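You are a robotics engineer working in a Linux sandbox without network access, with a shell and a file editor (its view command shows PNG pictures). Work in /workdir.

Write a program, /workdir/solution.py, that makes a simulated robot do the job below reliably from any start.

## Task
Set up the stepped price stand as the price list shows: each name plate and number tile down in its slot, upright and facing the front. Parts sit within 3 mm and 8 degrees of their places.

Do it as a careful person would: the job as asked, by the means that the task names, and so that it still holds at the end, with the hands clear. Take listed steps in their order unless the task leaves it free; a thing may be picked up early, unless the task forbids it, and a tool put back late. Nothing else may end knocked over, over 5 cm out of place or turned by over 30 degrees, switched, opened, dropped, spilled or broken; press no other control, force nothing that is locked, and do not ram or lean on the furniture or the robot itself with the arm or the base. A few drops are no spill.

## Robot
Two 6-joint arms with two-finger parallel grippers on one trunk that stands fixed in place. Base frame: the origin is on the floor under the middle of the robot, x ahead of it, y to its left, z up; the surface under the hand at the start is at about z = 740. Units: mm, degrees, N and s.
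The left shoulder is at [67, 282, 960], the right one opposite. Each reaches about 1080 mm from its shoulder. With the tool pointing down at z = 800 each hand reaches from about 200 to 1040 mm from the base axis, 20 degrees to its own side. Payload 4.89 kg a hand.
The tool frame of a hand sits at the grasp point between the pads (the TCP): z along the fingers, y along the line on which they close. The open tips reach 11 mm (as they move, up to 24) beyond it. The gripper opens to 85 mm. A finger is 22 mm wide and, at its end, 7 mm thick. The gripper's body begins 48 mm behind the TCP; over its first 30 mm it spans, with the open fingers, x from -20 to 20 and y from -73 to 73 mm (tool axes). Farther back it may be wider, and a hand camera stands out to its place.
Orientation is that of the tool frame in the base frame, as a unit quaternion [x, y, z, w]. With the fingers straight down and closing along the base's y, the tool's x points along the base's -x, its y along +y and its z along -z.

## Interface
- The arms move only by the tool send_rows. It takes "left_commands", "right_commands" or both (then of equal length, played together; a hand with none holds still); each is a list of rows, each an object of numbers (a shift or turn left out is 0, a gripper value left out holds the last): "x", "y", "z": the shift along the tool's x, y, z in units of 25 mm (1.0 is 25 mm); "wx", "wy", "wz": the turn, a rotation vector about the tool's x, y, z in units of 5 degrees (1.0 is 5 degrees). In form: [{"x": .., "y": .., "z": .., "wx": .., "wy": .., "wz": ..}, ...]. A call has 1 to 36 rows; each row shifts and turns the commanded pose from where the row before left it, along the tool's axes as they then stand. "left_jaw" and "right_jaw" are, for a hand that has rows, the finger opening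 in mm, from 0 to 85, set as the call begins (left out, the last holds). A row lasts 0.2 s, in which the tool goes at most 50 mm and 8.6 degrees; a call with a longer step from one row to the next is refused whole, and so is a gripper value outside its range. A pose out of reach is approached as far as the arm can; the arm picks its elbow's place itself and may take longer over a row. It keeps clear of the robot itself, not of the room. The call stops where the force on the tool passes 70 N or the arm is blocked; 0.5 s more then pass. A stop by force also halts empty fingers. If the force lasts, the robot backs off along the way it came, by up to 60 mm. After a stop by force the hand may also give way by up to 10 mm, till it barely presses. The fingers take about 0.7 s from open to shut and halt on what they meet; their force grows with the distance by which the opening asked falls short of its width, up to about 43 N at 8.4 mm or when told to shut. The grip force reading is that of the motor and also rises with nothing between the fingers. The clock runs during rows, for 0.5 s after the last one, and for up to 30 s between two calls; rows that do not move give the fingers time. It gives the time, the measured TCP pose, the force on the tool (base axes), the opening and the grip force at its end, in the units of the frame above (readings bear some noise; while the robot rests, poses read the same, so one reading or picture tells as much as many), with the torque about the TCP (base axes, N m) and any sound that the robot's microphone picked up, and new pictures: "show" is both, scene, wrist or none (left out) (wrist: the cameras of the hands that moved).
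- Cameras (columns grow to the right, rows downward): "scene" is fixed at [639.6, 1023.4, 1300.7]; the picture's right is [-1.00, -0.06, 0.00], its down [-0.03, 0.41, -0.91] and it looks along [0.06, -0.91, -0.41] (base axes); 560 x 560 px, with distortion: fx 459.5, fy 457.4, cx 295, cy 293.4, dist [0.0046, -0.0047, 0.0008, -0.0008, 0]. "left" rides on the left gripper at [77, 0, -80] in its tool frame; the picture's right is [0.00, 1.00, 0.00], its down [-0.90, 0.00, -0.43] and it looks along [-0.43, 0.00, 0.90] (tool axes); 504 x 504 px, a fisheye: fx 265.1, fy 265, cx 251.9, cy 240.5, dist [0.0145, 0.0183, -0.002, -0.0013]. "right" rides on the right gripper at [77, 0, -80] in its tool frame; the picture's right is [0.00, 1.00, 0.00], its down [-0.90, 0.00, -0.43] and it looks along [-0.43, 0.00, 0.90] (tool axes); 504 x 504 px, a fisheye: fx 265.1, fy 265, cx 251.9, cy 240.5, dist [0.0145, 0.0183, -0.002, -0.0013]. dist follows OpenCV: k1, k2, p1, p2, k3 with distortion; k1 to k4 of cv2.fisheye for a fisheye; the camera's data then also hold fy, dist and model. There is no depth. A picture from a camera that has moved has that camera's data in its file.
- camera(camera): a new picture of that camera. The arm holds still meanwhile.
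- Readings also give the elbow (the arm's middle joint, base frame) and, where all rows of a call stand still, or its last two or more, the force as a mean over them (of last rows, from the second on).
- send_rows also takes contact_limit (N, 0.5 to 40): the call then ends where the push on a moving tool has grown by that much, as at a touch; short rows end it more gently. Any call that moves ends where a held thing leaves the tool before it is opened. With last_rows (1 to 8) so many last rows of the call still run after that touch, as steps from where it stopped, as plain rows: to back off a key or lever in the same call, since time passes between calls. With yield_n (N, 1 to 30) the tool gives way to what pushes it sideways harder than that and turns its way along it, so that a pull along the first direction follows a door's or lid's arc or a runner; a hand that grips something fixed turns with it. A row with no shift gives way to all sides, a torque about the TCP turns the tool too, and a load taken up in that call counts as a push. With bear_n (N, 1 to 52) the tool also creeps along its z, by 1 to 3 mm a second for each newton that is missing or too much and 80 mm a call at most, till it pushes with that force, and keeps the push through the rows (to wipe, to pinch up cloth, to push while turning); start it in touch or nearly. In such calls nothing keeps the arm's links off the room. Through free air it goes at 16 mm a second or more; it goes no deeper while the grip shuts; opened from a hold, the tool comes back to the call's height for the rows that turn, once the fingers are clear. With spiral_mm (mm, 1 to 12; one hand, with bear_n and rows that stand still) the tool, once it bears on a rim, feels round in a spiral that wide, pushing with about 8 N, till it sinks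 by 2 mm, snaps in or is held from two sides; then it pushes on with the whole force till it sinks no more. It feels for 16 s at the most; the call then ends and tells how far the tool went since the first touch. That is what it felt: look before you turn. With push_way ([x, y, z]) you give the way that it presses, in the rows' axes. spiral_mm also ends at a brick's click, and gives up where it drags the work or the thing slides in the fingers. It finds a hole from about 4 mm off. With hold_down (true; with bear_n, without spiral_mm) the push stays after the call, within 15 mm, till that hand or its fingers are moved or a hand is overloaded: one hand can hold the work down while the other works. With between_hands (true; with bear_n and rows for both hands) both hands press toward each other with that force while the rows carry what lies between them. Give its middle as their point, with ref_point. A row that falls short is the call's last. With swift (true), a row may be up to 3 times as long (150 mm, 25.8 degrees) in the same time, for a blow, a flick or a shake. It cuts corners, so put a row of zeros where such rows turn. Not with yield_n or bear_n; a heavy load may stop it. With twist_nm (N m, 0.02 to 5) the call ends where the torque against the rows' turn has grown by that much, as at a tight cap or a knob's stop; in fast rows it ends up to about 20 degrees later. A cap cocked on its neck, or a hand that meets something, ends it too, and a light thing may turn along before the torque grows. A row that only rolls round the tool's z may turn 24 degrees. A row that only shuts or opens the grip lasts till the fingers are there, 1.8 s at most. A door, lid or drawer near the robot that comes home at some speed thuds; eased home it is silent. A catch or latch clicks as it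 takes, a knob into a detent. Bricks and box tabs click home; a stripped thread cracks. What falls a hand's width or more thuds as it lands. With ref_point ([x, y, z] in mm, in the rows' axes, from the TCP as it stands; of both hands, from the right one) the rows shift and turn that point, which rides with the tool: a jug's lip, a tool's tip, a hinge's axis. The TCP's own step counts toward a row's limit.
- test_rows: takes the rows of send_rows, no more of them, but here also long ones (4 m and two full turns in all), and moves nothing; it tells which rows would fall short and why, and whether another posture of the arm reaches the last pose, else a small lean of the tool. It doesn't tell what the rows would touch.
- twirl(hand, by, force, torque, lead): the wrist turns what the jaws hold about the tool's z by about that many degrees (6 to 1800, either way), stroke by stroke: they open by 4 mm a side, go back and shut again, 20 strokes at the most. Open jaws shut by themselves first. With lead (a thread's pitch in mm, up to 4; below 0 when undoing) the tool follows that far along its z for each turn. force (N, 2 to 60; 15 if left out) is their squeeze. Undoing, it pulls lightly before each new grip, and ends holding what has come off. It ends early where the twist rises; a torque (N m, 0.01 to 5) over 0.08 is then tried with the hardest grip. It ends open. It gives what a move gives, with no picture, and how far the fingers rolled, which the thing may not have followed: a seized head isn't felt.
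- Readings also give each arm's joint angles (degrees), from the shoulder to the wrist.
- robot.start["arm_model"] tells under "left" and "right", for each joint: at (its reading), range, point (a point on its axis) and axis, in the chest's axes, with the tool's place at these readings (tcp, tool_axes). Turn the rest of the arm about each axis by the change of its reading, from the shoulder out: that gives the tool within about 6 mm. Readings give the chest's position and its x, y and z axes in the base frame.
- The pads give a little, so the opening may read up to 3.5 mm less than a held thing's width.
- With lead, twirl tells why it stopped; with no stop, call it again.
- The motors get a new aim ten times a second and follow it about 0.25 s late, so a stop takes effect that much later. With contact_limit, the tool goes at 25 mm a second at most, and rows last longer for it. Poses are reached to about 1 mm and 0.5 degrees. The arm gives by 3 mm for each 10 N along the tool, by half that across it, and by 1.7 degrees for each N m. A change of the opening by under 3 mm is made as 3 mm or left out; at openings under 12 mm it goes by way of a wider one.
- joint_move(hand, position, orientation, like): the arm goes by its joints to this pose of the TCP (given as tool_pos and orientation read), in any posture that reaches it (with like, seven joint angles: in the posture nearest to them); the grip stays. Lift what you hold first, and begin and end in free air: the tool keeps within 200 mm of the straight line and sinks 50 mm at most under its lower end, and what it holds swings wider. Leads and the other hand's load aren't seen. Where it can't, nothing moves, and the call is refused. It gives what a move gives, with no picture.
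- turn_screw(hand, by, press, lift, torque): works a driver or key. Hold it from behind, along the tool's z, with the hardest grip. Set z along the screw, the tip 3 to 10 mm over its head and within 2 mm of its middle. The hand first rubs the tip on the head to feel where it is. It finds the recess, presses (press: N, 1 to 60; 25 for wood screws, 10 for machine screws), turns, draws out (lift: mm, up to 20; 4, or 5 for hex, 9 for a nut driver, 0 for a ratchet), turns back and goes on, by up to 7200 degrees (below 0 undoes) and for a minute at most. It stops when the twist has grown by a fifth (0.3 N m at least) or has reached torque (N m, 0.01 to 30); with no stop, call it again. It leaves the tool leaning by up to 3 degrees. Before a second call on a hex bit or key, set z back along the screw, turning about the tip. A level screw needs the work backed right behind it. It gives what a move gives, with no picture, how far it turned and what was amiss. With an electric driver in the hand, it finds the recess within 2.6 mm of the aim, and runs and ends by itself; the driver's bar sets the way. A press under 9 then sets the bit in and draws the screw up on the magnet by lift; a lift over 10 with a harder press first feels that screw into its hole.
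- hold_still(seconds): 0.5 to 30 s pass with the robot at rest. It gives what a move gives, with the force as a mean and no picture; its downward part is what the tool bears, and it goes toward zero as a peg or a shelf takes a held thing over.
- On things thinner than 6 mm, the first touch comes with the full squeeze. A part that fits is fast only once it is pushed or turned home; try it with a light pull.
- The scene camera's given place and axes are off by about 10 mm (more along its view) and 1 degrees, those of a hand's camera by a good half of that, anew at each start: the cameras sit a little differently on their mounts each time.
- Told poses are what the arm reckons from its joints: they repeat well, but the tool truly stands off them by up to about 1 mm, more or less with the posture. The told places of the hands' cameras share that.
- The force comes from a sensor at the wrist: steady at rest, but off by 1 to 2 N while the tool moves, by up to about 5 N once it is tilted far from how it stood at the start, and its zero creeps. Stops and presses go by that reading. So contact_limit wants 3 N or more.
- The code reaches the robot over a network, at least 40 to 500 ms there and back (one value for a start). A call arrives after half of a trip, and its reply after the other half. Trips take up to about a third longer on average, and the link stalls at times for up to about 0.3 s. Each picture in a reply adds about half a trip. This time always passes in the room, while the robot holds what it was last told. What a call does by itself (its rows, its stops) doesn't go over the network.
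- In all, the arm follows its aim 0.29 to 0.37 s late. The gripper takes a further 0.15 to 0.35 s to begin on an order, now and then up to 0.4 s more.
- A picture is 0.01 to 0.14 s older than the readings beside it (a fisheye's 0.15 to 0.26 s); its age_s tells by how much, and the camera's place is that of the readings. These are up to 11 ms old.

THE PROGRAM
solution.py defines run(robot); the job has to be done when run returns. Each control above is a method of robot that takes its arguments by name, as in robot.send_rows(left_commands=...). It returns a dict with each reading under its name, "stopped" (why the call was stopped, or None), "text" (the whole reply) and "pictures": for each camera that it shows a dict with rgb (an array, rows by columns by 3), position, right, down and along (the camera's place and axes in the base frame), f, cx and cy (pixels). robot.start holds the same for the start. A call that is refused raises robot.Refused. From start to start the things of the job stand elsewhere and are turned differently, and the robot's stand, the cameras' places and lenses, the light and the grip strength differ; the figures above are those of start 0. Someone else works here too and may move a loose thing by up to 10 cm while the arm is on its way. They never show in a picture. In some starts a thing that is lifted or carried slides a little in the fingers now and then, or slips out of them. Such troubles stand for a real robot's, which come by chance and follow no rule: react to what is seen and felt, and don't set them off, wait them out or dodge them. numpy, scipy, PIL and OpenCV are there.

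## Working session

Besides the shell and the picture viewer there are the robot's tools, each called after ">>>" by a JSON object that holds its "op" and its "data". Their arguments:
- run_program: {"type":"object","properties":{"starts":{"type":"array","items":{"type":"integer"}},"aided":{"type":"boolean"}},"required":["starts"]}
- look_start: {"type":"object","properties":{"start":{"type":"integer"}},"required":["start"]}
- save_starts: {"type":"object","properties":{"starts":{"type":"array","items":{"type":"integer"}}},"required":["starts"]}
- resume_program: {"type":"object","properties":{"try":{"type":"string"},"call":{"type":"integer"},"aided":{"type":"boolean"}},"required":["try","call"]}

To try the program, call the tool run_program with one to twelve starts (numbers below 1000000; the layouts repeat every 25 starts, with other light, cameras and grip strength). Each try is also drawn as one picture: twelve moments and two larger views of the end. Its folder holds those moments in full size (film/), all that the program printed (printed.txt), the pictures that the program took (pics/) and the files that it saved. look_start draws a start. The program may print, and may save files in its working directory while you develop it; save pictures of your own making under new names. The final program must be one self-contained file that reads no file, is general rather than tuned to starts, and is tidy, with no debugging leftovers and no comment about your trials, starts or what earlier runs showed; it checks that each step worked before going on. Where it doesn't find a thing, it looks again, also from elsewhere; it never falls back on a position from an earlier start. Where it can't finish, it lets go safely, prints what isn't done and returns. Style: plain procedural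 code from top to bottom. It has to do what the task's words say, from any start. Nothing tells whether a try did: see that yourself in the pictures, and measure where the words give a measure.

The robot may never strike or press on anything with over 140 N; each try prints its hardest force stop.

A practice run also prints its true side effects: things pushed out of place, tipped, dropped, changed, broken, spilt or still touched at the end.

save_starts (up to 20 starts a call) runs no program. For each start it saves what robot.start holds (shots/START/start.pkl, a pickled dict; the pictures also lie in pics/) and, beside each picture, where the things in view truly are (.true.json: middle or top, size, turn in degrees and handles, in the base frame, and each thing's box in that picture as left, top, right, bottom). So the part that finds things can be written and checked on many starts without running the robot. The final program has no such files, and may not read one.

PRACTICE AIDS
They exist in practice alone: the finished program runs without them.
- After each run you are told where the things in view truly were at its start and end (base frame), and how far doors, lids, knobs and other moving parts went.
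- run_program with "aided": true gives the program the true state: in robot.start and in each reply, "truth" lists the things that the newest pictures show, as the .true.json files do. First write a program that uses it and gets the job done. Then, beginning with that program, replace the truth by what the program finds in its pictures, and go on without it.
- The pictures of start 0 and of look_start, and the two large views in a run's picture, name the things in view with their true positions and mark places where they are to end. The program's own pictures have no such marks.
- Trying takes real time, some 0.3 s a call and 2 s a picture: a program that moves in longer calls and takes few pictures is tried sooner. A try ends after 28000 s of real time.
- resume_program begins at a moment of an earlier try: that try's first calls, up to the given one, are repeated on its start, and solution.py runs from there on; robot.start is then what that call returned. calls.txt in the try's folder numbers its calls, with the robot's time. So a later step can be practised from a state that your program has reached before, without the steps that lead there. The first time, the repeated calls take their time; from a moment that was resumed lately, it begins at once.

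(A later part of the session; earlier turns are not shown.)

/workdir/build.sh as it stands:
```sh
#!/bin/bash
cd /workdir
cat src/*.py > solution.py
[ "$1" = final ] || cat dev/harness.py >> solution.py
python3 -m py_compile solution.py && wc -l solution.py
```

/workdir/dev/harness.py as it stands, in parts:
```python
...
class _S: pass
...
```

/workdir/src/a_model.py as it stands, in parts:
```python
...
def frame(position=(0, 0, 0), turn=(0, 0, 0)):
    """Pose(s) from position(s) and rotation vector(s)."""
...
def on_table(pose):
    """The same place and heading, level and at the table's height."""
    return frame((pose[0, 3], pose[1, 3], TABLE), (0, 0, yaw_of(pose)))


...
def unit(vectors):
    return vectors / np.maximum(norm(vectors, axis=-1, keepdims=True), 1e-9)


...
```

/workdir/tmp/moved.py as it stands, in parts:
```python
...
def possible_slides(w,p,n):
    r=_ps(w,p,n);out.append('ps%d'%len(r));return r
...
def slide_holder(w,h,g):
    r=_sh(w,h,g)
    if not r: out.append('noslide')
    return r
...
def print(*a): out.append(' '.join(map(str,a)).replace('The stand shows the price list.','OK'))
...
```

```bash
cd /workdir; pkill -f tmp/moved.py; cat > dev/inject.py <<'E'
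_sp2 = set_part; _S.count = 0
def set_part(world, part, slot):
    _S.count += 1
    if _S.count in (4, 13):
        s = [x for x in possible_slides(world, part, slot)]
        if s:
            h, g = max(s, key=lambda x: norm((x[1] - x[0]['local'])[:3, 3])); d = (g - h['local'])[:3, 3] * (1, 1, 0)
            for L in (60, 45, norm(d)):
                if slide_holder(world, h, frame(L * unit(d)) @ on_table(h['local'])): print('INJECTED stand slide', round(L)); break
    return _sp2(world, part, slot)
E
awk 'length > 120 {print FILENAME":"FNR": "length}' src/*.py; ./build.sh
```

```text
1844 solution.py
```

>>> {"op": "run_program", "data": {"starts": [136,132,119], "aided": true}}

```text
start 136: the program ran to its end; ended at 1174 s after 455 calls; force stops 0; side effects: none; picture: runs/020_start136/film.png
truly, at the start (base frame, mm): stepped price stand middle [838.0, 95.0, 809.0], turned -135.0 degrees; kilo name plate middle [910.0, 403.0, 772.0], turned -141.0 degrees; number six tile middle [706.0, -77.0, 772.0], turned -130.0 degrees; number four tile middle [569.0, -100.0, 772.0], turned -130.0 degrees; number nine tile middle [604.0, -198.0, 772.0], turned -130.0 degrees; number zero tile middle [568.0, 39.0, 772.0], turned -130.0 degrees; takeaway name plate middle [1127.0, 346.0, 772.0], turned -141.0 degrees; number one tile middle [466.0, -83.0, 772.0], turned -130.0 degrees; number nine tile middle [570.0, -239.0, 772.0], turned -130.0 degrees; number five tile middle [535.0, -141.0, 772.0], turned -130.0 degrees; number zero tile middle [534.0, -1.0, 772.0], turned -130.0 degrees; burger name plate middle [966.0, 333.0, 772.0], turned -141.0 degrees; number one tile middle [432.0, -123.0, 772.0], turned -130.0 degrees;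 number three tile middle [603.0, -59.0, 772.0], turned -130.0 degrees; number eight tile middle [638.0, -158.0, 772.0], turned -130.0 degrees; number zero tile middle [500.0, -42.0, 772.0], turned -130.0 degrees
truly, at the end (base frame, mm): stepped price stand middle [829.0, 96.0, 809.0], turned -134.0 degrees; kilo name plate middle [929.0, 117.0, 874.0], turned -134.0 degrees; number six tile middle [868.0, 53.0, 874.0], turned -134.0 degrees; number four tile middle [843.0, 26.0, 874.0], turned -134.0 degrees; number nine tile middle [810.0, -8.0, 874.0], turned -134.0 degrees; number zero tile middle [785.0, -34.0, 874.0], turned -134.0 degrees; takeaway name plate middle [897.0, 148.0, 842.0], turned -134.0 degrees; number one tile middle [835.0, 83.0, 842.0], turned -134.0 degrees; number nine tile middle [811.0, 58.0, 842.0], turned -134.0 degrees; number five tile middle [777.0, 23.0, 842.0], turned -134.0 degrees; number zero tile middle [753.0, -3.0, 842.0], turned -134.0 degrees; burger name plate middle [865.0, 180.0, 810.0], turned -134.0 degrees; number one tile middle [802.0, 114.0, 810.0], turned -134.0 degrees; number three tile middle [778.0, 88.0, 810.0], turned -134.0 degrees; number eight tile middle [744.0, 54.0, 810.0], turned -134.0 degrees; number zero tile middle [719.0, 27.0, 810.0], turned -134.0 degrees
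INJECTED stand slide 60
INJECTED stand slide 60
A tile slid in the fingers.
A tile slid in the fingers.
A tile slid in the fingers.
The stand shows the price list.

start 132: the program ran to its end; ended at 1523 s after 473 calls; force stops 0; side effects: none; picture: runs/020_start132/film.png
truly, at the start (base frame, mm): stepped price stand middle [811.0, 12.0, 809.0], turned -30.0 degrees; kilo name plate middle [851.0, 275.0, 772.0], turned -130.0 degrees; number six tile middle [655.0, -184.0, 772.0], turned -137.0 degrees; number four tile middle [516.0, -190.0, 772.0], turned -137.0 degrees; number nine tile middle [538.0, -292.0, 772.0], turned -137.0 degrees; number zero tile middle [532.0, -52.0, 772.0], turned -137.0 degrees; takeaway name plate middle [1075.0, 262.0, 772.0], turned -130.0 degrees; number one tile middle [416.0, -160.0, 772.0], turned -137.0 degrees; number nine tile middle [499.0, -328.0, 772.0], turned -137.0 degrees; number five tile middle [477.0, -226.0, 772.0], turned -137.0 degrees; number zero tile middle [493.0, -88.0, 772.0], turned -137.0 degrees; burger name plate middle [920.0, 217.0, 772.0], turned -130.0 degrees; number one tile middle [377.0, -196.0, 772.0], turned -137.0 degrees; number three tile middle [555.0, -154.0, 772.0], turned -137.0 degrees; number eight tile middle [577.0, -256.0, 772.0], turned -137.0 degrees; number zero tile middle [455.0, -124.0, 772.0], turned -137.0 degrees
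truly, at the end (base frame, mm): stepped price stand middle [809.0, 3.0, 809.0], turned -32.0 degrees; kilo name plate middle [767.0, 97.0, 874.0], turned -32.0 degrees; number six tile middle [844.0, 49.0, 874.0], turned -32.0 degrees; number four tile middle [874.0, 30.0, 874.0], turned -32.0 degrees; number nine tile middle [850.0, -8.0, 842.0], turned -32.0 degrees; number zero tile middle [945.0, -15.0, 874.0], turned -32.0 degrees; takeaway name plate middle [744.0, 59.0, 842.0], turned -32.0 degrees; number one tile middle [820.0, 11.0, 842.0], turned -32.0 degrees; number nine tile middle [915.0, 4.0, 874.0], turned -32.0 degrees; number five tile middle [891.0, -34.0, 842.0], turned -32.0 degrees; number zero tile middle [898.0, -91.0, 810.0], turned -32.0 degrees; burger name plate middle [720.0, 20.0, 810.0], turned -32.0 degrees; number one tile middle [797.0, -27.0, 810.0], turned -32.0 degrees; number three tile middle [826.0, -46.0, 810.0], turned -32.0 degrees; number eight tile middle [867.0, -71.0, 810.0], turned -33.0 degrees; number zero tile middle [921.0, -53.0, 842.0], turned -32.0 degrees
INJECTED stand slide 60
INJECTED stand slide 60
The stand shows the price list.

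start 119: the program ran to its end; ended at 1369 s after 449 calls; force stops 0; side effects: none; picture: runs/020_start119/film.png
truly, at the start (base frame, mm): stepped price stand middle [486.0, 599.0, 809.0], turned 12.0 degrees; kilo name plate middle [330.0, 809.0, 772.0], turned -90.0 degrees; number six tile middle [540.0, 349.0, 772.0], turned -84.0 degrees; number four tile middle [463.0, 234.0, 772.0], turned -84.0 degrees; number nine tile middle [558.0, 191.0, 772.0], turned -84.0 degrees; number zero tile middle [361.0, 329.0, 772.0], turned -84.0 degrees; takeaway name plate middle [510.0, 942.0, 772.0], turned -90.0 degrees; number one tile middle [379.0, 171.0, 772.0], turned -84.0 degrees; number nine tile middle [564.0, 138.0, 772.0], turned -84.0 degrees; number five tile middle [468.0, 181.0, 772.0], turned -84.0 degrees; number zero tile middle [367.0, 276.0, 772.0], turned -84.0 degrees; burger name plate middle [420.0, 808.0, 772.0], turned -90.0 degrees; number one tile middle [385.0, 118.0, 772.0], turned -84.0 degrees; number three tile middle [457.0, 286.0, 772.0], turned -84.0 degrees; number eight tile middle [552.0, 243.0, 772.0], turned -84.0 degrees; number zero tile middle [373.0, 224.0, 772.0], turned -84.0 degrees
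truly, at the end (base frame, mm): stepped price stand middle [476.0, 597.0, 809.0], turned 11.0 degrees; kilo name plate middle [382.0, 638.0, 874.0], turned 11.0 degrees; number six tile middle [470.0, 654.0, 874.0], turned 11.0 degrees; number four tile middle [504.0, 661.0, 874.0], turned 11.0 degrees; number nine tile middle [552.0, 670.0, 874.0], turned 11.0 degrees; number zero tile middle [587.0, 677.0, 874.0], turned 11.0 degrees; takeaway name plate middle [390.0, 593.0, 842.0], turned 11.0 degrees; number one tile middle [486.0, 566.0, 810.0], turned 11.0 degrees; number nine tile middle [513.0, 617.0, 842.0], turned 11.0 degrees; number five tile middle [560.0, 626.0, 842.0], turned 11.0 degrees; number zero tile middle [604.0, 589.0, 810.0], turned 11.0 degrees; burger name plate middle [398.0, 549.0, 810.0], turned 11.0 degrees; number one tile middle [478.0, 611.0, 842.0], turned 11.0 degrees; number three tile middle [521.0, 572.0, 810.0], turned 11.0 degrees; number eight tile middle [568.0, 581.0, 810.0], turned 11.0 degrees; number zero tile middle [596.0, 632.0, 842.0], turned 11.0 degrees
A plate slid in the fingers.
INJECTED stand slide 60
A tile slid in the fingers.
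INJECTED stand slide 60
A tile slipped out of the left hand.
A tile slid in the fingers.
The stand shows the price list.
```

```bash
cd /workdir && ls dev src && cat build.sh && python3 tmp/sm.py '020*' | head -60
```

```text
dev:
base.py
e1.py
e2.py
e3.py
e4.py
harness.py
inject.py
inject_drop.py
inject_nudge.py
inject_slide.py
more.py

src:
a_model.py
b_vision.py
c_motion.py
d_survey.py
e_plan.py
e_z_lost.py
f_handle.py
g_run.py
#!/bin/bash
cd /workdir
cat src/*.py > solution.py
[ "$1" = final ] || cat dev/harness.py >> solution.py
python3 -m py_compile solution.py && wc -l solution.py
020_start119 ['READ_OK'] [('0.88', '0.11')] conf [0.89, 0.88, 0.95, 0.83] part 0.93 set 19 / 19 spiral 1 again 0 4 lost 1  1362 FINAL A plate slid in the fingers. FINAL INJECTED stand slide 60 FINAL A tile slid in the fingers. FINAL INJECTED stand slide 60 FINAL A tile slipped out of the left hand. FINAL A tile slid in the fingers. FINAL The stand shows the price list.
     51:1.00 x-0.2 z-24.0 r-1.0 err[0] ; 174:1.00 x-0.3 z-19.2 r-1.6 err[0] ; 193:0.94 x1.0 z-3.6 r-1.2 err[-1.2, 0.0, 1.8] 3/1.2; 260:1.00 x0.0 z-2.5 r0.0 err[-0.4, -0.3, -0.2] 0/0.2; 391:1.00 x0.2 z-5.4 r-0.1 err[0.0, 0.3, -0.2] 0/0.2
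020_start132 ['READ_OK'] [('0.93', '0.11')] conf [0.77, 0.78, 0.89, 0.79] part 0.56 set 19 / 19 spiral 3 again 0 6 lost 0  1511 FINAL INJECTED stand slide 60 FINAL INJECTED stand slide 60 FINAL The stand shows the price list.
     53:0.73 x0.1 z-2.9 r-0.0 err[0] ; 171:0.38 x-0.0 z0.0 r-0.0 err[0] ; 192:0.71 x0.4 z-4.8 r0.2 err[0] ; 233:0.56 x0.2 z1.4 r-0.0 err[0.8, -0.8, -0.5] 0/0.2; 253:0.71 x0.2 z-4.0 r0.1 err[-0.2, -0.9, 4.8] 0/0.2; 389:0.55 x0.1 z0.9 r0.0 err[1.0, -1.1, -0.8] 0/0.2; 407:0.71 x0.0 z-7.2 r0.1 err[0.6, -1.2, 7.4] 0/0.2; 426:0.54 x0.1 z0.9 r0.0 err[0.7, -0.8, -1.0] 0/0.2
020_start136 ['READ_OK'] [('0.92', '0.11')] conf [0.8, 0.86, 0.65, 0.66] part 1.0 set 19 / 19 spiral 0 again 0 7 lost 0  1165 FINAL INJECTED stand slide 60 FINAL INJECTED stand slide 60 FINAL A tile slid in the fingers. FINAL A tile slid in the fingers. FINAL A tile slid in the fingers. FINAL The stand shows the price list.
     72:1.00 x0.1 z-1.8 r-0.1 err[0.2, -0.2, 2.9] 0/0.3; 128:1.00 x0.3 z-2.6 r-0.2 err[0.1, -0.0, 3.3] 0/0.2; 326:1.00 x1.2 z-21.5 r-6.2 err[-1.9, -0.1, -0.7] 9/6.2; 363:0.85 x0.0 z-3.2 r-0.1 err[-0.5, 0.4, -0.1] 1/0.2; 396:1.00 x0.1 z-4.5 r-0.0 err[-0.6, 0.1, 1.4] 0/0.1
```

```bash
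cd /workdir && rm -f dev/inject.py && ./build.sh final && awk 'length>120' solution.py | wc -l && python3 -m pyflakes solution.py 2>&1 | head; cat solution.py | sed -n 1,620p
```

```text
1731 solution.py
0
python3.13: No module named pyflakes
"""Set up the stepped price stand as the price list shows.

The stand, the two racks, the list and the parts are modelled as boxes, whose
outlines are fitted to the pictures of the hand cameras. The print on each part
is matched with the cells of the list. Each part is then gripped, carried,
measured in the fingers and pushed into its slot. A part that gets lost is
looked for, stood up in a rack slot if need be, and set again.

Units are mm, degrees and N. A pose is a 4 x 4 matrix; a box is a pose whose
axes are scaled by its half sizes. A node is a dict with a "parent" (a node or
None) and a pose "local" in that parent. Seen from its front, a thing has x to
the right, y to the back and z up.
"""
import contextlib
import heapq
import itertools

import cv2
import numpy as np
from numpy.linalg import inv, norm
from scipy.linalg import block_diag
from scipy.optimize import linear_sum_assignment
from scipy.spatial.transform import Rotation

TABLE = 740.0
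UP = np.array([0.0, 0.0, 1.0])
FLIPS = np.array([np.diag([x, y, x * y, 1.0]) for x in (1, -1) for y in (1, -1)])   # turns that keep a box's outline

# Half sizes of the parts, and the measures of what holds them.
TILE = (15.0, 3.0, 26.0)
PLATE = (56.0, 3.0, 26.0)
STAND_COLUMNS = ((-84.5, PLATE), (5.5, TILE), (41.5, TILE), (89.5, TILE), (125.5, TILE))
STAND_ROWS = 4
RACK_ROWS = (-90.0, 0.0, 90.0)
RACK_HALF = 135.0
RACK_TOP = 18.0

# Arm: upper arm, forearm, sideways offset and length of the wrist, wrist to TCP.
UPPER_ARM, FOREARM, WRIST_OFFSET, WRIST_LINK, HAND = 425.0, 392.0, 134.0, 100.0, 242.0
CAMERA_PLACE, CAMERA_TILT = (76.8, 0.0, -79.5), 25.53
OPEN = 85.0         # widest opening of the fingers
SLACK = 10.0        # opening beyond a part's width before a grip
HOVER = 62.0        # way from the last look to the grip or the seat
SPARE_REACH = 8.0   # kept short of the arm's full stretch

# Colours, and for each two mixes of R, G and B, in one of which it outshines its surroundings.
BLACK, WHITE, YELLOW, WOOD, WHITE_ON_WOOD, WHITE_ON_TABLE, UNKNOWN = range(7)
CHANNELS = np.array([[(-0.33, -0.34, -0.33), (-0.7, 0.0, 0.0)], [(0.0, 0.3, 0.7), (-0.5, 0.0, 0.7)],
                     [(0.0, 0.7, -1.0), (0.0, 0.8, -0.6)], [(0.3, 0.7, -1.0), (0.4, 0.3, 0.0)],
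                     [(-0.2, 0.2, 0.8), (-0.9, 0.0, 0.6)], [(0.0, 0.3, 0.7), (0.0, 0.0, -0.7)]], np.float32)
ROUGH_TO_FINE = (10, 8, 6, 4, 3, 2, 1.5)   # how many pixels off an edge is sought in each round of a fit
FULL_TRUST = 0.6                           # weight of what is known of a part, against 1 for a clear view of its print


# ---------------------------------------------------------------- geometry

def frame(position=(0, 0, 0), turn=(0, 0, 0)):
    """Pose(s) from position(s) and rotation vector(s)."""
    position, turn = np.broadcast_arrays(np.asarray(position, float), np.asarray(turn, float))
    pose = np.zeros(position.shape[:-1] + (4, 4))
    axes = Rotation.from_rotvec(np.radians(turn).reshape(-1, 3)).as_matrix()
    pose[..., :3, :3] = axes.reshape(position.shape + (3,))
    pose[..., :3, 3] = position
    pose[..., 3, 3] = 1.0
    return pose


def turned(axis, angle):
    """Pose(s) turned about the x (0), y (1) or z (2) axis."""
    return frame(turn=np.multiply.outer(angle, np.eye(3)[axis]))


def compass(step):
    """Level directions all round, step degrees apart."""
    return turned(2, np.arange(0, 360, step))[:, :3, 0]


def twist(pose):
    """The shift and the rotation vector of a pose, as six numbers."""
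    return np.r_[pose[:3, 3], Rotation.from_matrix(pose[:3, :3]).as_rotvec(degrees=True)]


def blend(start, end, share):
    """Pose(s) part of the way from start to end."""
    change = np.multiply.outer(share, twist(inv(start) @ end))
    return start @ frame(change[..., :3], change[..., 3:])


def raised(pose, height):
    return frame((0, 0, height)) @ pose


def yaw_of(pose):
    return np.degrees(np.arctan2(pose[1, 0], pose[0, 0]))


def on_table(pose):
    """The same place and heading, level and at the table's height."""
    return frame((pose[0, 3], pose[1, 3], TABLE), (0, 0, yaw_of(pose)))


def pointing_down(position, yaw, tilt=0.0):
    """Tool pose with the camera on the side of yaw and the fingers swung away from it by tilt."""
    return frame(position) @ turned(2, yaw) @ turned(1, tilt) @ turned(0, 180.0)


def apply(pose, points):
    return points @ np.swapaxes(pose[..., :3, :3], -1, -2) + pose[..., None, :3, 3]


def unit(vectors):
    return vectors / np.maximum(norm(vectors, axis=-1, keepdims=True), 1e-9)


def dot(first, second):
    return np.sum(first * second, axis=-1)


def pose_of(node):
    return node["local"] if node["parent"] is None else pose_of(node["parent"]) @ node["local"]


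def box(centre, half, turn=(0, 0, 0)):
    return frame(centre, turn) @ np.diag([*half, 1.0])


def grown(boxes, margin):
    """Boxes with the margin (one, or one for each) added on all sides."""
    result = boxes.copy()
    result[..., :3, :3] *= 1 + np.reshape(margin, (-1, 1, 1)) / norm(boxes[..., :3, :3], axis=-2, keepdims=True)
    return result


def clearance(groups, obstacles, enough):
    """Gap between each group of boxes and the obstacles (below 0: overlap), capped at enough."""
    gaps = np.full(len(groups), float(enough))
    spans = np.abs(groups[..., :3, :3]).sum(-1) + enough
    for other in obstacles:
        offset = groups[..., :3, 3] - other[:3, 3]
        near = np.nonzero(np.all(np.abs(offset) < spans + np.abs(other[:3, :3]).sum(-1), axis=-1))
        if len(near[0]):
            own = groups[near][:, :3, :3]
            first = unit(np.swapaxes(own, 1, 2))
            second = np.broadcast_to(unit(other[:3, :3].T), first.shape)
            crossed = unit(np.cross(first[:, :, None], second[:, None]).reshape(-1, 9, 3) + 1e-6)
            axes = np.concatenate([first, second, crossed], axis=1)
            apart = np.abs(dot(axes, offset[near][:, None]))
            apart -= np.abs(axes @ own).sum(-1) + np.abs(axes @ other[:3, :3]).sum(-1)
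            np.minimum.at(gaps, near[0], apart.max(1))
    return gaps


def ray_hits(eye, rays, boxes):
    """Distance at which each ray (columns) enters each box (rows), inf where it misses."""
    to_box = inv(boxes)
    origin = (to_box[:, :3, :3] @ eye + to_box[:, :3, 3])[..., None].astype(np.float32)
    slope = 1 / (to_box[:, :3, :3] @ rays.T + 1e-12).astype(np.float32)
    middle, half = -origin * slope, np.abs(slope)
    enter, leave = (middle - half).max(1), (middle + half).min(1)
    return np.where((enter < leave) & (enter > 25), enter, np.inf)


# ---------------------------------------------------------------- the things

def edge_samples(pose, half, sides, colour, flat=False, slot=-1):
    """Points along edges of a box, or of a flat mark on a surface.

    A row holds: point, direction, the normals of the two faces that meet there, colour,
    flat, number of the slot whose rim it is, thickness of the box under the first face.
    """
    rows = []
    axes = pose[:3, :3].T
    for along, first, first_sign, second, second_sign in sides:
        count = max(2, round(1.4 * half[along] ** 0.5))
        for share in (np.arange(count) + 0.5) / count * 2 - 1:
            point = (pose[:3, 3] + axes[along] * share * (half[along] - 0.8)
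                     + axes[first] * first_sign * half[first] + axes[second] * second_sign * half[second])
            rows.append([*point, *axes[along], *axes[first] * first_sign, *axes[second] * second_sign,
                         colour, flat, slot, 2 * half[first]])
    return np.array(rows)


def mark_edges(pose, half, colour, slot=-1):
    sides = [(along, 2, 1, 1 - along, sign) for along in (0, 1) for sign in (-1, 1)]
    return edge_samples(pose, (*half, 0.0), sides, colour, True, slot)


def make_body(name, solids, marks=()):
    """A node with boxes, given as (box, colour), and the edges by which it is recognised."""
    boxes = np.array([solid for solid, _ in solids])
    edges = list(marks)
    for solid, colour in solids:
        if colour not in (WOOD, UNKNOWN):
            half = norm(solid[:3, :3], axis=0)
            sides = [(3 - first - second, first, one, second, two) for one in (-1, 1) for two in (-1, 1)
                     for first, second in itertools.combinations(np.argsort(half), 2)]
            samples = edge_samples(solid / [*half, 1], half, sides, colour)
            touched = np.all(np.abs(apply(inv(boxes), samples[:, :3])) < 1.001, axis=-1).sum(0)
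            edges.append(samples[touched == 1])
    return {"name": name, "parent": None, "local": None, "boxes": boxes, "slots": [],
            "colours": np.array([colour for _, colour in solids]), "edges": np.vstack(edges)}


def make_holder(name, solids, marks, mouths, depth, play):
    """A body with slots; mouths holds (middle of the opening, size of the part)."""
    rims = [mark_edges(frame(np.subtract(mouth, UP)), (size[0] + play, 3.6), BLACK, number)
            for number, (mouth, size) in enumerate(mouths)]
    holder = dict(make_body(name, solids, marks + rims), just_found=False, home=None)
    for mouth, size in mouths:
        holder["slots"].append({"parent": holder, "local": frame(mouth + UP * (size[2] - depth)),
                                "size": size, "depth": depth, "part": None})
    return holder


def make_stand():
    solids, mouths = [], []
    for row in range(STAND_ROWS):
        top, y = 28.0 + 32 * row, -77.2 + 45 * row
        solids.append((box((0, -67.5 + 45 * row, top / 2), (152, 22.5, top / 2)), BLACK))
        solids.append((box((65.5, y, top + 7), (4, 2, 7)), WHITE))
        mouths += [((x, y, top), size) for x, size in STAND_COLUMNS]
    return make_holder("stand", solids, [], mouths, 16.0, 0.7)


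def make_rack(kind, size, colour, columns, pitch):
    """A wooden rack with a part in each slot."""
    board = box((0, 0, RACK_TOP / 2), (RACK_HALF, RACK_HALF, RACK_TOP / 2))
    mouths = [((pitch * (column - (columns - 1) / 2), y, RACK_TOP), size)
              for y in RACK_ROWS for column in range(columns)]
    top = mark_edges(frame(RACK_TOP * UP), (RACK_HALF, RACK_HALF), WOOD)
    rack = make_holder(kind + " rack", [(board, WOOD)], [top], mouths, 12.0, 2.0)
    for slot in rack["slots"]:
        part = make_body(kind, [(box((0, 0, 0), size), colour)])
        part.update(size=size, slot=None, ink=None, trust=FULL_TRUST, last_seen=np.zeros(3))
        attach(part, rack, slot["local"], slot)
    return rack


def make_price_list():
    """A leaning board with one cell for each slot of the stand, in the same order."""
    sheet = frame((0, 0, 6.5), (60, 0, 0))
    cells = [(sheet @ frame((1.235 * x, 45 + 57 * row, 0)), (1.235 * size[0], 25.0))
             for row in range(STAND_ROWS) for x, size in STAND_COLUMNS]
    marks = [mark_edges(pose, half, YELLOW if half[0] > 30 else WHITE) for pose, half in cells]
    marks.append(mark_edges(sheet @ frame((0, 130.5, 0)), (192, 117), BLACK))
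    solids = [(sheet @ box((0, 152, -6), (208, 152, 6)), UNKNOWN), (box((0, 170, 75), (208, 80, 75)), UNKNOWN)]
    return dict(make_body("price list", solids, marks), cells=cells)


def attach(part, parent, local, slot=None):
    """Note where a part now is: in a slot, in a hand, loose (no parent) or lost (no pose)."""
    if part["slot"] is not None:
        part["slot"]["part"] = None
    part.update(parent=parent, local=local, noted=local, slot=slot)
    if slot is not None:
        slot["part"] = part


def parts_in(holder):
    return [slot["part"] for slot in holder["slots"] if slot["part"] is not None]


def is_located(node):
    return node["local"] is not None and (node["parent"] is None or is_located(node["parent"]))


def is_sure(part):
    """Whether it is known which part this is and which way round."""
    return part["trust"] > FULL_TRUST - 0.1


def located_bodies(world):
    return [body for body in world["fixtures"] + world["parts"] if is_located(body)]


def known_boxes(world, without=None):
    """Boxes and colours of the table and of all that has been located."""
    bodies = [body for body in located_bodies(world) if body is not without]
    boxes = [box((0, 0, TABLE - 50), (3000, 3000, 50))[None]] + [pose_of(body) @ body["boxes"] for body in bodies]
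    return np.concatenate(boxes), np.concatenate([[-1]] + [body["colours"] for body in bodies])


def open_edges(body):
    """A body's edge samples without the rims of its filled slots."""
    filled = [number for number, slot in enumerate(body["slots"]) if slot["part"] is not None]
    return body["edges"][~np.isin(body["edges"][:, 14], filled)]


def moved_edges(pose, edges):
    vectors = edges[:, :12].reshape(-1, 4, 3) @ pose[:3, :3].T
    vectors[:, 0] += pose[:3, 3]
    return np.hstack([vectors.reshape(-1, 12), edges[:, 12:]])


def outward(edges):
    return unit(edges[:, 9:12] + edges[:, 6:9] * (1 - edges[:, 13:14]))


def on_outline(edges, eyes):
    """Which samples lie on the outline, or on a mark that faces the eye(s)."""
    first = eyes @ edges[:, 6:9].T - dot(edges[:, :3], edges[:, 6:9])
    second = eyes @ edges[:, 9:12].T - dot(edges[:, :3], edges[:, 9:12])
    third = eyes @ edges[:, 3:6].T - dot(edges[:, :3], edges[:, 3:6])
    return np.where(edges[:, 13] > 0, first > 0.55 * np.hypot(second, third), first * second < 0)


# ---------------------------------------------------------------- the robot's shape

def camera_mount():
    return frame(CAMERA_PLACE) @ turned(1, -CAMERA_TILT) @ turned(2, 90.0)


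def make_arm(start, name, side):
    """An arm is also the node of its tool."""
    base = np.add(start["chest position"], start["arm_model"][name]["point"][0])
    return {"name": name, "side": side, "base": base, "parent": None, "local": None, "aim": None, "jaw": OPEN,
            "mount": {"local": camera_mount()}, "calibrated": False, "part": None, "grasp": None, "origin": None,
            "parked": False, "park": pointing_down(base + (300, side * 300, 240), 180 + side * 45)}


def tip_reach(jaw):
    """How far the finger tips stand beyond the TCP."""
    return np.sqrt(57.5 ** 2 - (jaw / 2 - 5.7) ** 2) - 33.1


def hand_boxes(jaw, safety=0.0):
    """The gripper and its camera in the tool frame; safety adds room, the more the farther from the tips."""
    def bar(start, end, width, thickness):
        span = np.subtract(end, start)
        return box((0, *np.add(start, end) / 2), (width, norm(span) / 2 + thickness, thickness),
                   (np.degrees(np.arctan2(span[1], span[0])), 0, 0))

    tip, pad = tip_reach(jaw), jaw / 2
    crank = np.radians(39 - 46 * jaw / 85)
    pieces = [(box((0, 0, -74), (20, 40, 27)), 4), (box((0, 0, -205), (39, 39, 107)), 6),
              (box((-45, 0, -100), (11, 16, 20)), 5), (box((57, 0, -112), (20, 7, 6), (0, -CAMERA_TILT, 0)), 5),
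              (box((83, 0, -96), (13, 13, 13), (0, -CAMERA_TILT, 0)), 5)]
    for side in (-1, 1):
< truncated lines 342-348 >
def solve_arm(arm, tools):
    """For tool poses: the reach to spare, the wrist's angles and the boxes of the arm's links."""
    sideways, fingers = tools[:, :3, 0], tools[:, :3, 2]
    wrist = tools[:, :3, 3] - HAND * fingers - arm["base"]
    radius = np.maximum(norm(wrist[:, :2], axis=1), WRIST_OFFSET)
    heading = np.arctan2(wrist[:, 1], wrist[:, 0]) + arm["side"] * np.arcsin(WRIST_OFFSET / radius)
    ahead = np.column_stack([np.cos(heading), np.sin(heading), 0 * heading])
    across = np.cross(UP, ahead)
    link = unit(np.cross(fingers, across))
    far, high = dot(wrist - WRIST_LINK * link, ahead), wrist[:, 2] - WRIST_LINK * link[:, 2]
    span = np.hypot(far, high)
    heading, pitch, lean, roll = np.degrees([
        heading, np.arctan2(link[:, 2], dot(link, ahead)), np.arcsin(np.clip(dot(fingers, across), -1, 1)),
        np.arctan2(dot(np.cross(link, sideways), fingers), -dot(link, sideways))])
    spare = np.min([UPPER_ARM + FOREARM - span, (far - 116) / 3, (span - 206) / 3,
                    2 * (pitch + 59), 2 * (62 - np.abs(lean)), 2 * (175 - np.abs(roll))], axis=0)

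    bend = np.arccos(np.clip((UPPER_ARM ** 2 + span ** 2 - FOREARM ** 2) / (2 * UPPER_ARM * span), -1, 1))
    rise = np.arctan2(high, far) + bend
    fall = np.arctan2(high - UPPER_ARM * np.sin(rise), far - UPPER_ARM * np.cos(rise))
    shoulder = frame(arm["base"]) @ turned(2, heading) @ turned(1, -np.degrees(rise))
    elbow = shoulder @ frame((UPPER_ARM, 0, 0)) @ turned(1, np.degrees(rise - fall))
    hub = frame(wrist + arm["base"]) @ turned(2, heading) @ turned(1, -pitch)
    links = np.stack([shoulder @ box((212, -135 * arm["side"], 0), (275, 70, 62)),
                      elbow @ box((185, 0, 0), (245, 52, 48)), hub @ box((-80, 0, 0), (85, 40, 40)),
                      hub @ box((-WRIST_LINK, 110 * arm["side"], 0), (42, 80, 42))], axis=1)
    return spare, np.column_stack([heading, pitch, lean, roll]), links


def wrist_pose(positions, angles):
    """Tool poses from positions and the wrist's angles as solve_arm gives them."""
    heading, pitch, lean, roll = angles.T
    return frame(positions) @ turned(2, heading) @ turned(1, -pitch) @ turned(0, lean) @ pointing_down(
        (0, 0, 0), 180 + roll)


def arm_boxes(arm, tool):
    return np.concatenate([tool @ hand_boxes(arm["jaw"], 1.0), solve_arm(arm, tool[None])[2][0]])



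# ---------------------------------------------------------------- pictures

def make_view(world, arm, picture):
    """A picture with all that goes with it; as a node it is the tool's pose at that time."""
    axes = Rotation.from_matrix(np.column_stack([picture["right"], picture["down"], picture["along"]]))
    camera = frame(picture["position"], axes.as_rotvec(degrees=True))
    tool = camera @ inv(camera_mount())
    return {"parent": None, "local": tool, "told": tool, "arm": arm, "lens": picture,
            "rgb": np.asarray(picture["rgb"], np.float32),
            "robot": np.concatenate([arm_boxes(each, each["local"]) for each in world["arms"]])}


def camera_of(view):
    return view["local"] @ view["arm"]["mount"]["local"]


def bent(lens, angle):
    """The fisheye's image radius, in focal lengths, of a ray at this angle to its axis."""
    square = angle * angle
    k1, k2, k3, k4 = (float(k) for k in lens["dist"][:4])
    return angle * (1 + square * (k1 + square * (k2 + square * (k3 + square * k4))))


def to_pixels(lens, points):
    """Pixels of points given in the camera's axes."""
    x, y, z = points[..., 0], points[..., 1], points[..., 2]
    radius = np.sqrt(x * x + y * y) + 1e-6
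    scale = bent(lens, np.minimum(np.arctan2(radius, z), 1.5)) / radius
    return np.stack([lens["f"] * scale * x + lens["cx"], lens["fy"] * scale * y + lens["cy"]], axis=-1)


def project(view, points):
    return to_pixels(view["lens"], apply(inv(camera_of(view)), points))


def in_picture(view, pixels, border):
    lens = view["lens"]
    inside = np.all((pixels > border) & (pixels < np.array(view["rgb"].shape[1::-1]) - 1 - border), axis=-1)
    return inside & (norm(pixels - (lens["cx"], lens["cy"]), axis=-1) < 1.1 * lens["f"] - border)


def sample(image, pixels):
    return cv2.remap(image, pixels.astype(np.float32), None, cv2.INTER_LINEAR, borderMode=cv2.BORDER_REPLICATE)


def unhidden(world, view, points, without=None):
    """Which points the view shows, with nothing known in front of them."""
    eye = camera_of(view)[:3, 3]
    boxes = np.concatenate([known_boxes(world, without)[0], grown(view["robot"], 2.0)])
    free = ray_hits(eye, unit(points - eye), boxes).min(0) > norm(points - eye, axis=1) - 2
    return free & in_picture(view, project(view, points), 2)


# ---------------------------------------------------------------- fine fit of outlines

def visible_edges(world, view, bodies):
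    """The edge samples that the view should show clearly, and the number of each one's body."""
    eye = camera_of(view)[:3, 3]
    edges = [moved_edges(pose_of(body), open_edges(body)) for body in bodies]
    owners = np.repeat(np.arange(len(bodies)), [len(each) for each in edges])
    edges = np.vstack(edges)
    keep = on_outline(edges, eye) & in_picture(view, project(view, edges[:, :3]), 8)
    keep &= np.abs(dot(unit(edges[:, :3] - eye), edges[:, 3:6])) < 0.985
    edges, owners = edges[keep], owners[keep]

    boxes, colours = known_boxes(world)
    boxes, colours = np.concatenate([boxes, view["robot"]]), np.r_[colours, [BLACK] * len(view["robot"])]
    beside = edges[:, :3] + outward(edges) * 0.008 * norm(edges[:, :3] - eye, axis=1, keepdims=True) - eye
    hits = ray_hits(eye, unit(beside), boxes)
    keep = hits.min(0) > norm(beside, axis=1) - 4
    behind = colours[hits.argmin(0)]
    if len(edges):
        glare = sample(view["rgb"], project(view, beside + eye)[None])[0].min(1) > 245
        behind[(behind < 0) & glare] = WHITE
    keep &= (edges[:, 13] > 0) | (behind != edges[:, 12])
    edges[(edges[:, 12] == WHITE) & (behind == WOOD), 12] = WHITE_ON_WOOD
    edges[(edges[:, 12] == WHITE) & (behind < 0), 12] = WHITE_ON_TABLE
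    return edges[keep], owners[keep]


def find_edges(view, edges, reach):
    """Look across each sample for its edge, up to reach pixels away.

    Gives the offsets in pixels (nan: no edge) and their gradients by the point's position.
    """
    points = edges[:, :3]
    pixels = project(view, points)
    slopes = np.stack([project(view, points + axis) - project(view, points - axis) for axis in np.eye(3) / 2], -1)
    along = unit(np.einsum("nij,nj->ni", slopes, edges[:, 3:6]))
    across = along[:, ::-1] * (1, -1)
    across *= np.sign(np.einsum("ni,nij,nj->n", across, slopes, outward(edges)))[:, None]
    steps = np.arange(-reach - 1.25, reach + 1.3, 0.5)
    probes = pixels[:, None] + steps[:, None] * across[:, None]
    rgb = sum(sample(view["rgb"], probes + shift * along[:, None]) for shift in (-1.2, 0, 1.2)) / 3
    drop = np.einsum("nsc,nmc->nsm", rgb[:, :-3] - rgb[:, 3:], CHANNELS[edges[:, 12].astype(int)]).max(-1)
    before, middle, after, places = drop[:, :-2], drop[:, 1:-1], drop[:, 2:], steps[1:-4] + 0.75
    needed = 3.0 + 0.06 * rgb[:, 2:-3].mean(-1)
    peaks = (middle >= before) & (middle > after) & (middle > needed)
    merit = peaks * np.sqrt(np.abs(middle) / needed) / (1 + (places / reach) ** 2)
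    best = np.arange(len(edges)), merit.argmax(1)
    shift = (after[best] - before[best]) / np.maximum(2 * middle[best] - before[best] - after[best], 1e-3) / 4
    return np.where(peaks[best], places[best[1]] + shift, np.nan), np.einsum("ni,nij->nj", across, slopes)


def measure_edges(view, edges, reach):
    """Like find_edges, but a part's narrow side may lie in shadow, so that its edge shows anywhere across it."""
    offsets, gradients = find_edges(view, edges, reach)
    sights = unit(camera_of(view)[:3, 3] - edges[:, :3])
    narrow = np.flatnonzero((edges[:, 15] < 7) & (edges[:, 11] < 0.7) & (dot(sights, edges[:, 6:9]) < -0.2))
    if len(narrow):
        twins = edges[narrow]
        twins[:, :3] -= twins[:, 6:9] * twins[:, 15:]
        twins[twins[:, 12] == WHITE_ON_TABLE, 12] = WHITE
        outer, inner = offsets[narrow], find_edges(view, twins, reach)[0]
        offsets[narrow] = np.where(np.isnan(outer) | (np.abs(inner) < np.abs(outer)), inner, outer)
        gradients[narrow[(outer < -0.3) & (inner > 0.3)]] = 0
    return offsets, gradients


def spread(*deviations):
    """Covariance of a node's shift and turn, in its own axes."""
    return np.diag(np.square(deviations, dtype=float))


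def standing(fixture, shift):
    """A fixture as an unknown: level on the table, about that far from where it is thought to be."""
    return fixture, on_table(fixture["local"]), spread(shift, shift, 1, 0.2, 0.2, shift / 3)


def wobbling(view):
    """A view as an unknown: near to the tool's pose as the robot told it."""
    shift = 0.6 if view["arm"]["calibrated"] else 5.0
    return view, view["told"], spread(*[shift] * 3, *[shift / 6] * 3)


def fit(world, views, bodies, unknowns, reaches):
    """Adjust the unknowns till the bodies' edges lie on those in the views.

    An unknown is (node, expected pose, covariance); its node is a body, a body's parent, a view or a mount.
    """
    prior = block_diag(*[inv(covariance) for _, _, covariance in unknowns])
    total = np.concatenate([twist(inv(expected) @ node["local"]) for node, expected, _ in unknowns])
    for reach in reaches:
        rows, misses = [np.zeros((0, len(prior)))], [np.zeros(0)]
        for view in views:
            edges, owners = visible_edges(world, view, bodies)
            if not len(edges):
                continue
            miss, gradient = measure_edges(view, edges, reach)
            blocks = []
            for node, _, _ in unknowns:
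                if node is view or node is view["arm"]["mount"]:
                    pose, effect = view["local"] if node is view else camera_of(view), -1.0
                else:
                    carried = np.array([body is node or body["parent"] is node for body in bodies])
                    pose, effect = pose_of(node) if carried.any() else np.eye(4), carried[owners, None]
                moment = np.radians(np.cross(edges[:, :3] - pose[:3, 3], gradient))
                blocks += [effect * gradient @ pose[:3, :3], effect * moment @ pose[:3, :3]]
            rows.append(np.hstack(blocks)[~np.isnan(miss)])
            misses.append(miss[~np.isnan(miss)])
        rows, misses = np.vstack(rows), np.concatenate(misses)
        step = np.zeros(len(prior))
        for scale in reach * np.array([1, 0.5, 0.3, 0.25, 0.25]):
            weighted = rows.T / (1 + ((misses - rows @ step) / scale) ** 2) / (0.35 * reach) ** 2
            step = np.linalg.solve(weighted @ rows + prior, weighted @ misses - prior @ total)
        total += step
        for (node, expected, _), change in zip(unknowns, total.reshape(-1, 6)):
            node["local"] = expected @ frame(change[:3], change[3:])


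def agreement(world, views, bodies, tolerance=1.5, least=6):
    """Share of the expected edges that the views show, for the edges' worst direction; None if too few show."""
    found, directions = [np.zeros(0, bool)], [np.zeros(0, int)]
    for view in views:
        edges, _ = visible_edges(world, view, bodies)
        edges = edges[(edges[:, 12] != BLACK) | (edges[:, 2] > TABLE + 3)]   # a black foot merges with its shadow
        if len(edges):
            found.append(np.abs(measure_edges(view, edges, tolerance + 0.5)[0]) < tolerance)
            directions.append(np.abs(edges[:, 3:6] @ pose_of(bodies[0])[:3, :3]).argmax(1))
    found, directions = np.concatenate(found), np.concatenate(directions)
    if len(found) < least:
        return None
    return min((found[directions == axis].sum() + 6 * found.mean()) / ((directions == axis).sum() + 6)
               for axis in range(3))


# ---------------------------------------------------------------- coarse search

def search_maps(world, view):
    """For a view: how much each pixel looks like each colour, and how far away the known things are."""
    red, green, blue = cv2.split(cv2.GaussianBlur(view["rgb"], (0, 0), 0.8) + 12)
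    warm = np.log(green / blue)
    looks = np.stack([-np.log(np.maximum(red, blue)) / 0.45, np.log(np.maximum(blue, 1.3 * (red - green))) / 0.3,
                      np.maximum(warm, 0.55) / 0.35, np.minimum(warm, 0.55) / 0.2])

    lens, camera = view["lens"], camera_of(view)
    height, width = red.shape
    pixels = np.stack(np.meshgrid(np.arange(1, width, 3), np.arange(1, height, 3)), axis=-1)
    plane = (pixels - (lens["cx"], lens["cy"])) / (lens["f"], lens["fy"])
    angles = np.linspace(0, 1.5, 200)
    angle = np.interp(norm(plane, axis=-1, keepdims=True), bent(lens, angles), angles)
    rays = np.concatenate([unit(plane) * np.sin(angle), np.cos(angle)], axis=-1).reshape(-1, 3) @ camera[:3, :3].T
    boxes, colours = known_boxes(world)
    hits = ray_hits(camera[:3, 3], rays, boxes)
    usable = np.isinf(ray_hits(camera[:3, 3], rays, grown(view["robot"], 2 if view["arm"]["calibrated"] else 7)))
    depth = np.where(usable.all(0) & in_picture(view, pixels, 2).ravel(), hits.min(0), 0)
    depth, colour = (cv2.resize(each.reshape(pixels.shape[:2]).astype(np.float32), (width, height),
                                interpolation=cv2.INTER_NEAREST) for each in (depth, colours[hits.argmin(0)]))
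    taken = np.stack([cv2.dilate(np.uint8(colour == each), np.ones((3, 3))) > 0 for each in range(len(looks))])
    taken[[WHITE, YELLOW]] |= colour == UNKNOWN
    return {"lens": lens, "camera": camera, "looks": looks, "depth": depth, "taken": taken}


def map_index(maps, points):
    """Row and column in the maps of points given in the camera's axes."""
    pixels = np.rint(to_pixels(maps["lens"], points)).astype(np.int32)
    height, width = maps["depth"].shape
    return np.clip(pixels[..., 1], 0, height - 1), np.clip(pixels[..., 0], 0, width - 1)


def outline_scores(all_maps, edges, poses, gap):
    """For each pose, how well its outline parts the thing's colour from others, looking gap mm to either side."""
    scores = np.zeros(len(poses))
    probes = np.concatenate([edges[:, :3] - gap * outward(edges), edges[:, :3] + gap * outward(edges)])
    for maps, first in itertools.product(all_maps, range(0, len(poses), 2000)):
        seen = inv(maps["camera"]) @ poses[first:first + 2000]
        pose, edge = np.nonzero(on_outline(edges, inv(seen)[:, :3, 3]))
        points = apply(seen.astype(np.float32), probes.astype(np.float32))
        inner, colour = points[pose, edge], edges[edge, 12].astype(int)
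        inside, outside = map_index(maps, inner), map_index(maps, points[pose, edge + len(edges)])
        shown = (maps["depth"][inside] > norm(inner, axis=1) - 2 * gap - 4) & (maps["depth"][outside] > 0)
        contrast = np.tanh(maps["looks"][(colour, *inside)] - maps["looks"][(colour, *outside)])
        merit = np.where(maps["taken"][(colour, *inside)], -0.1, contrast - 0.15)
```

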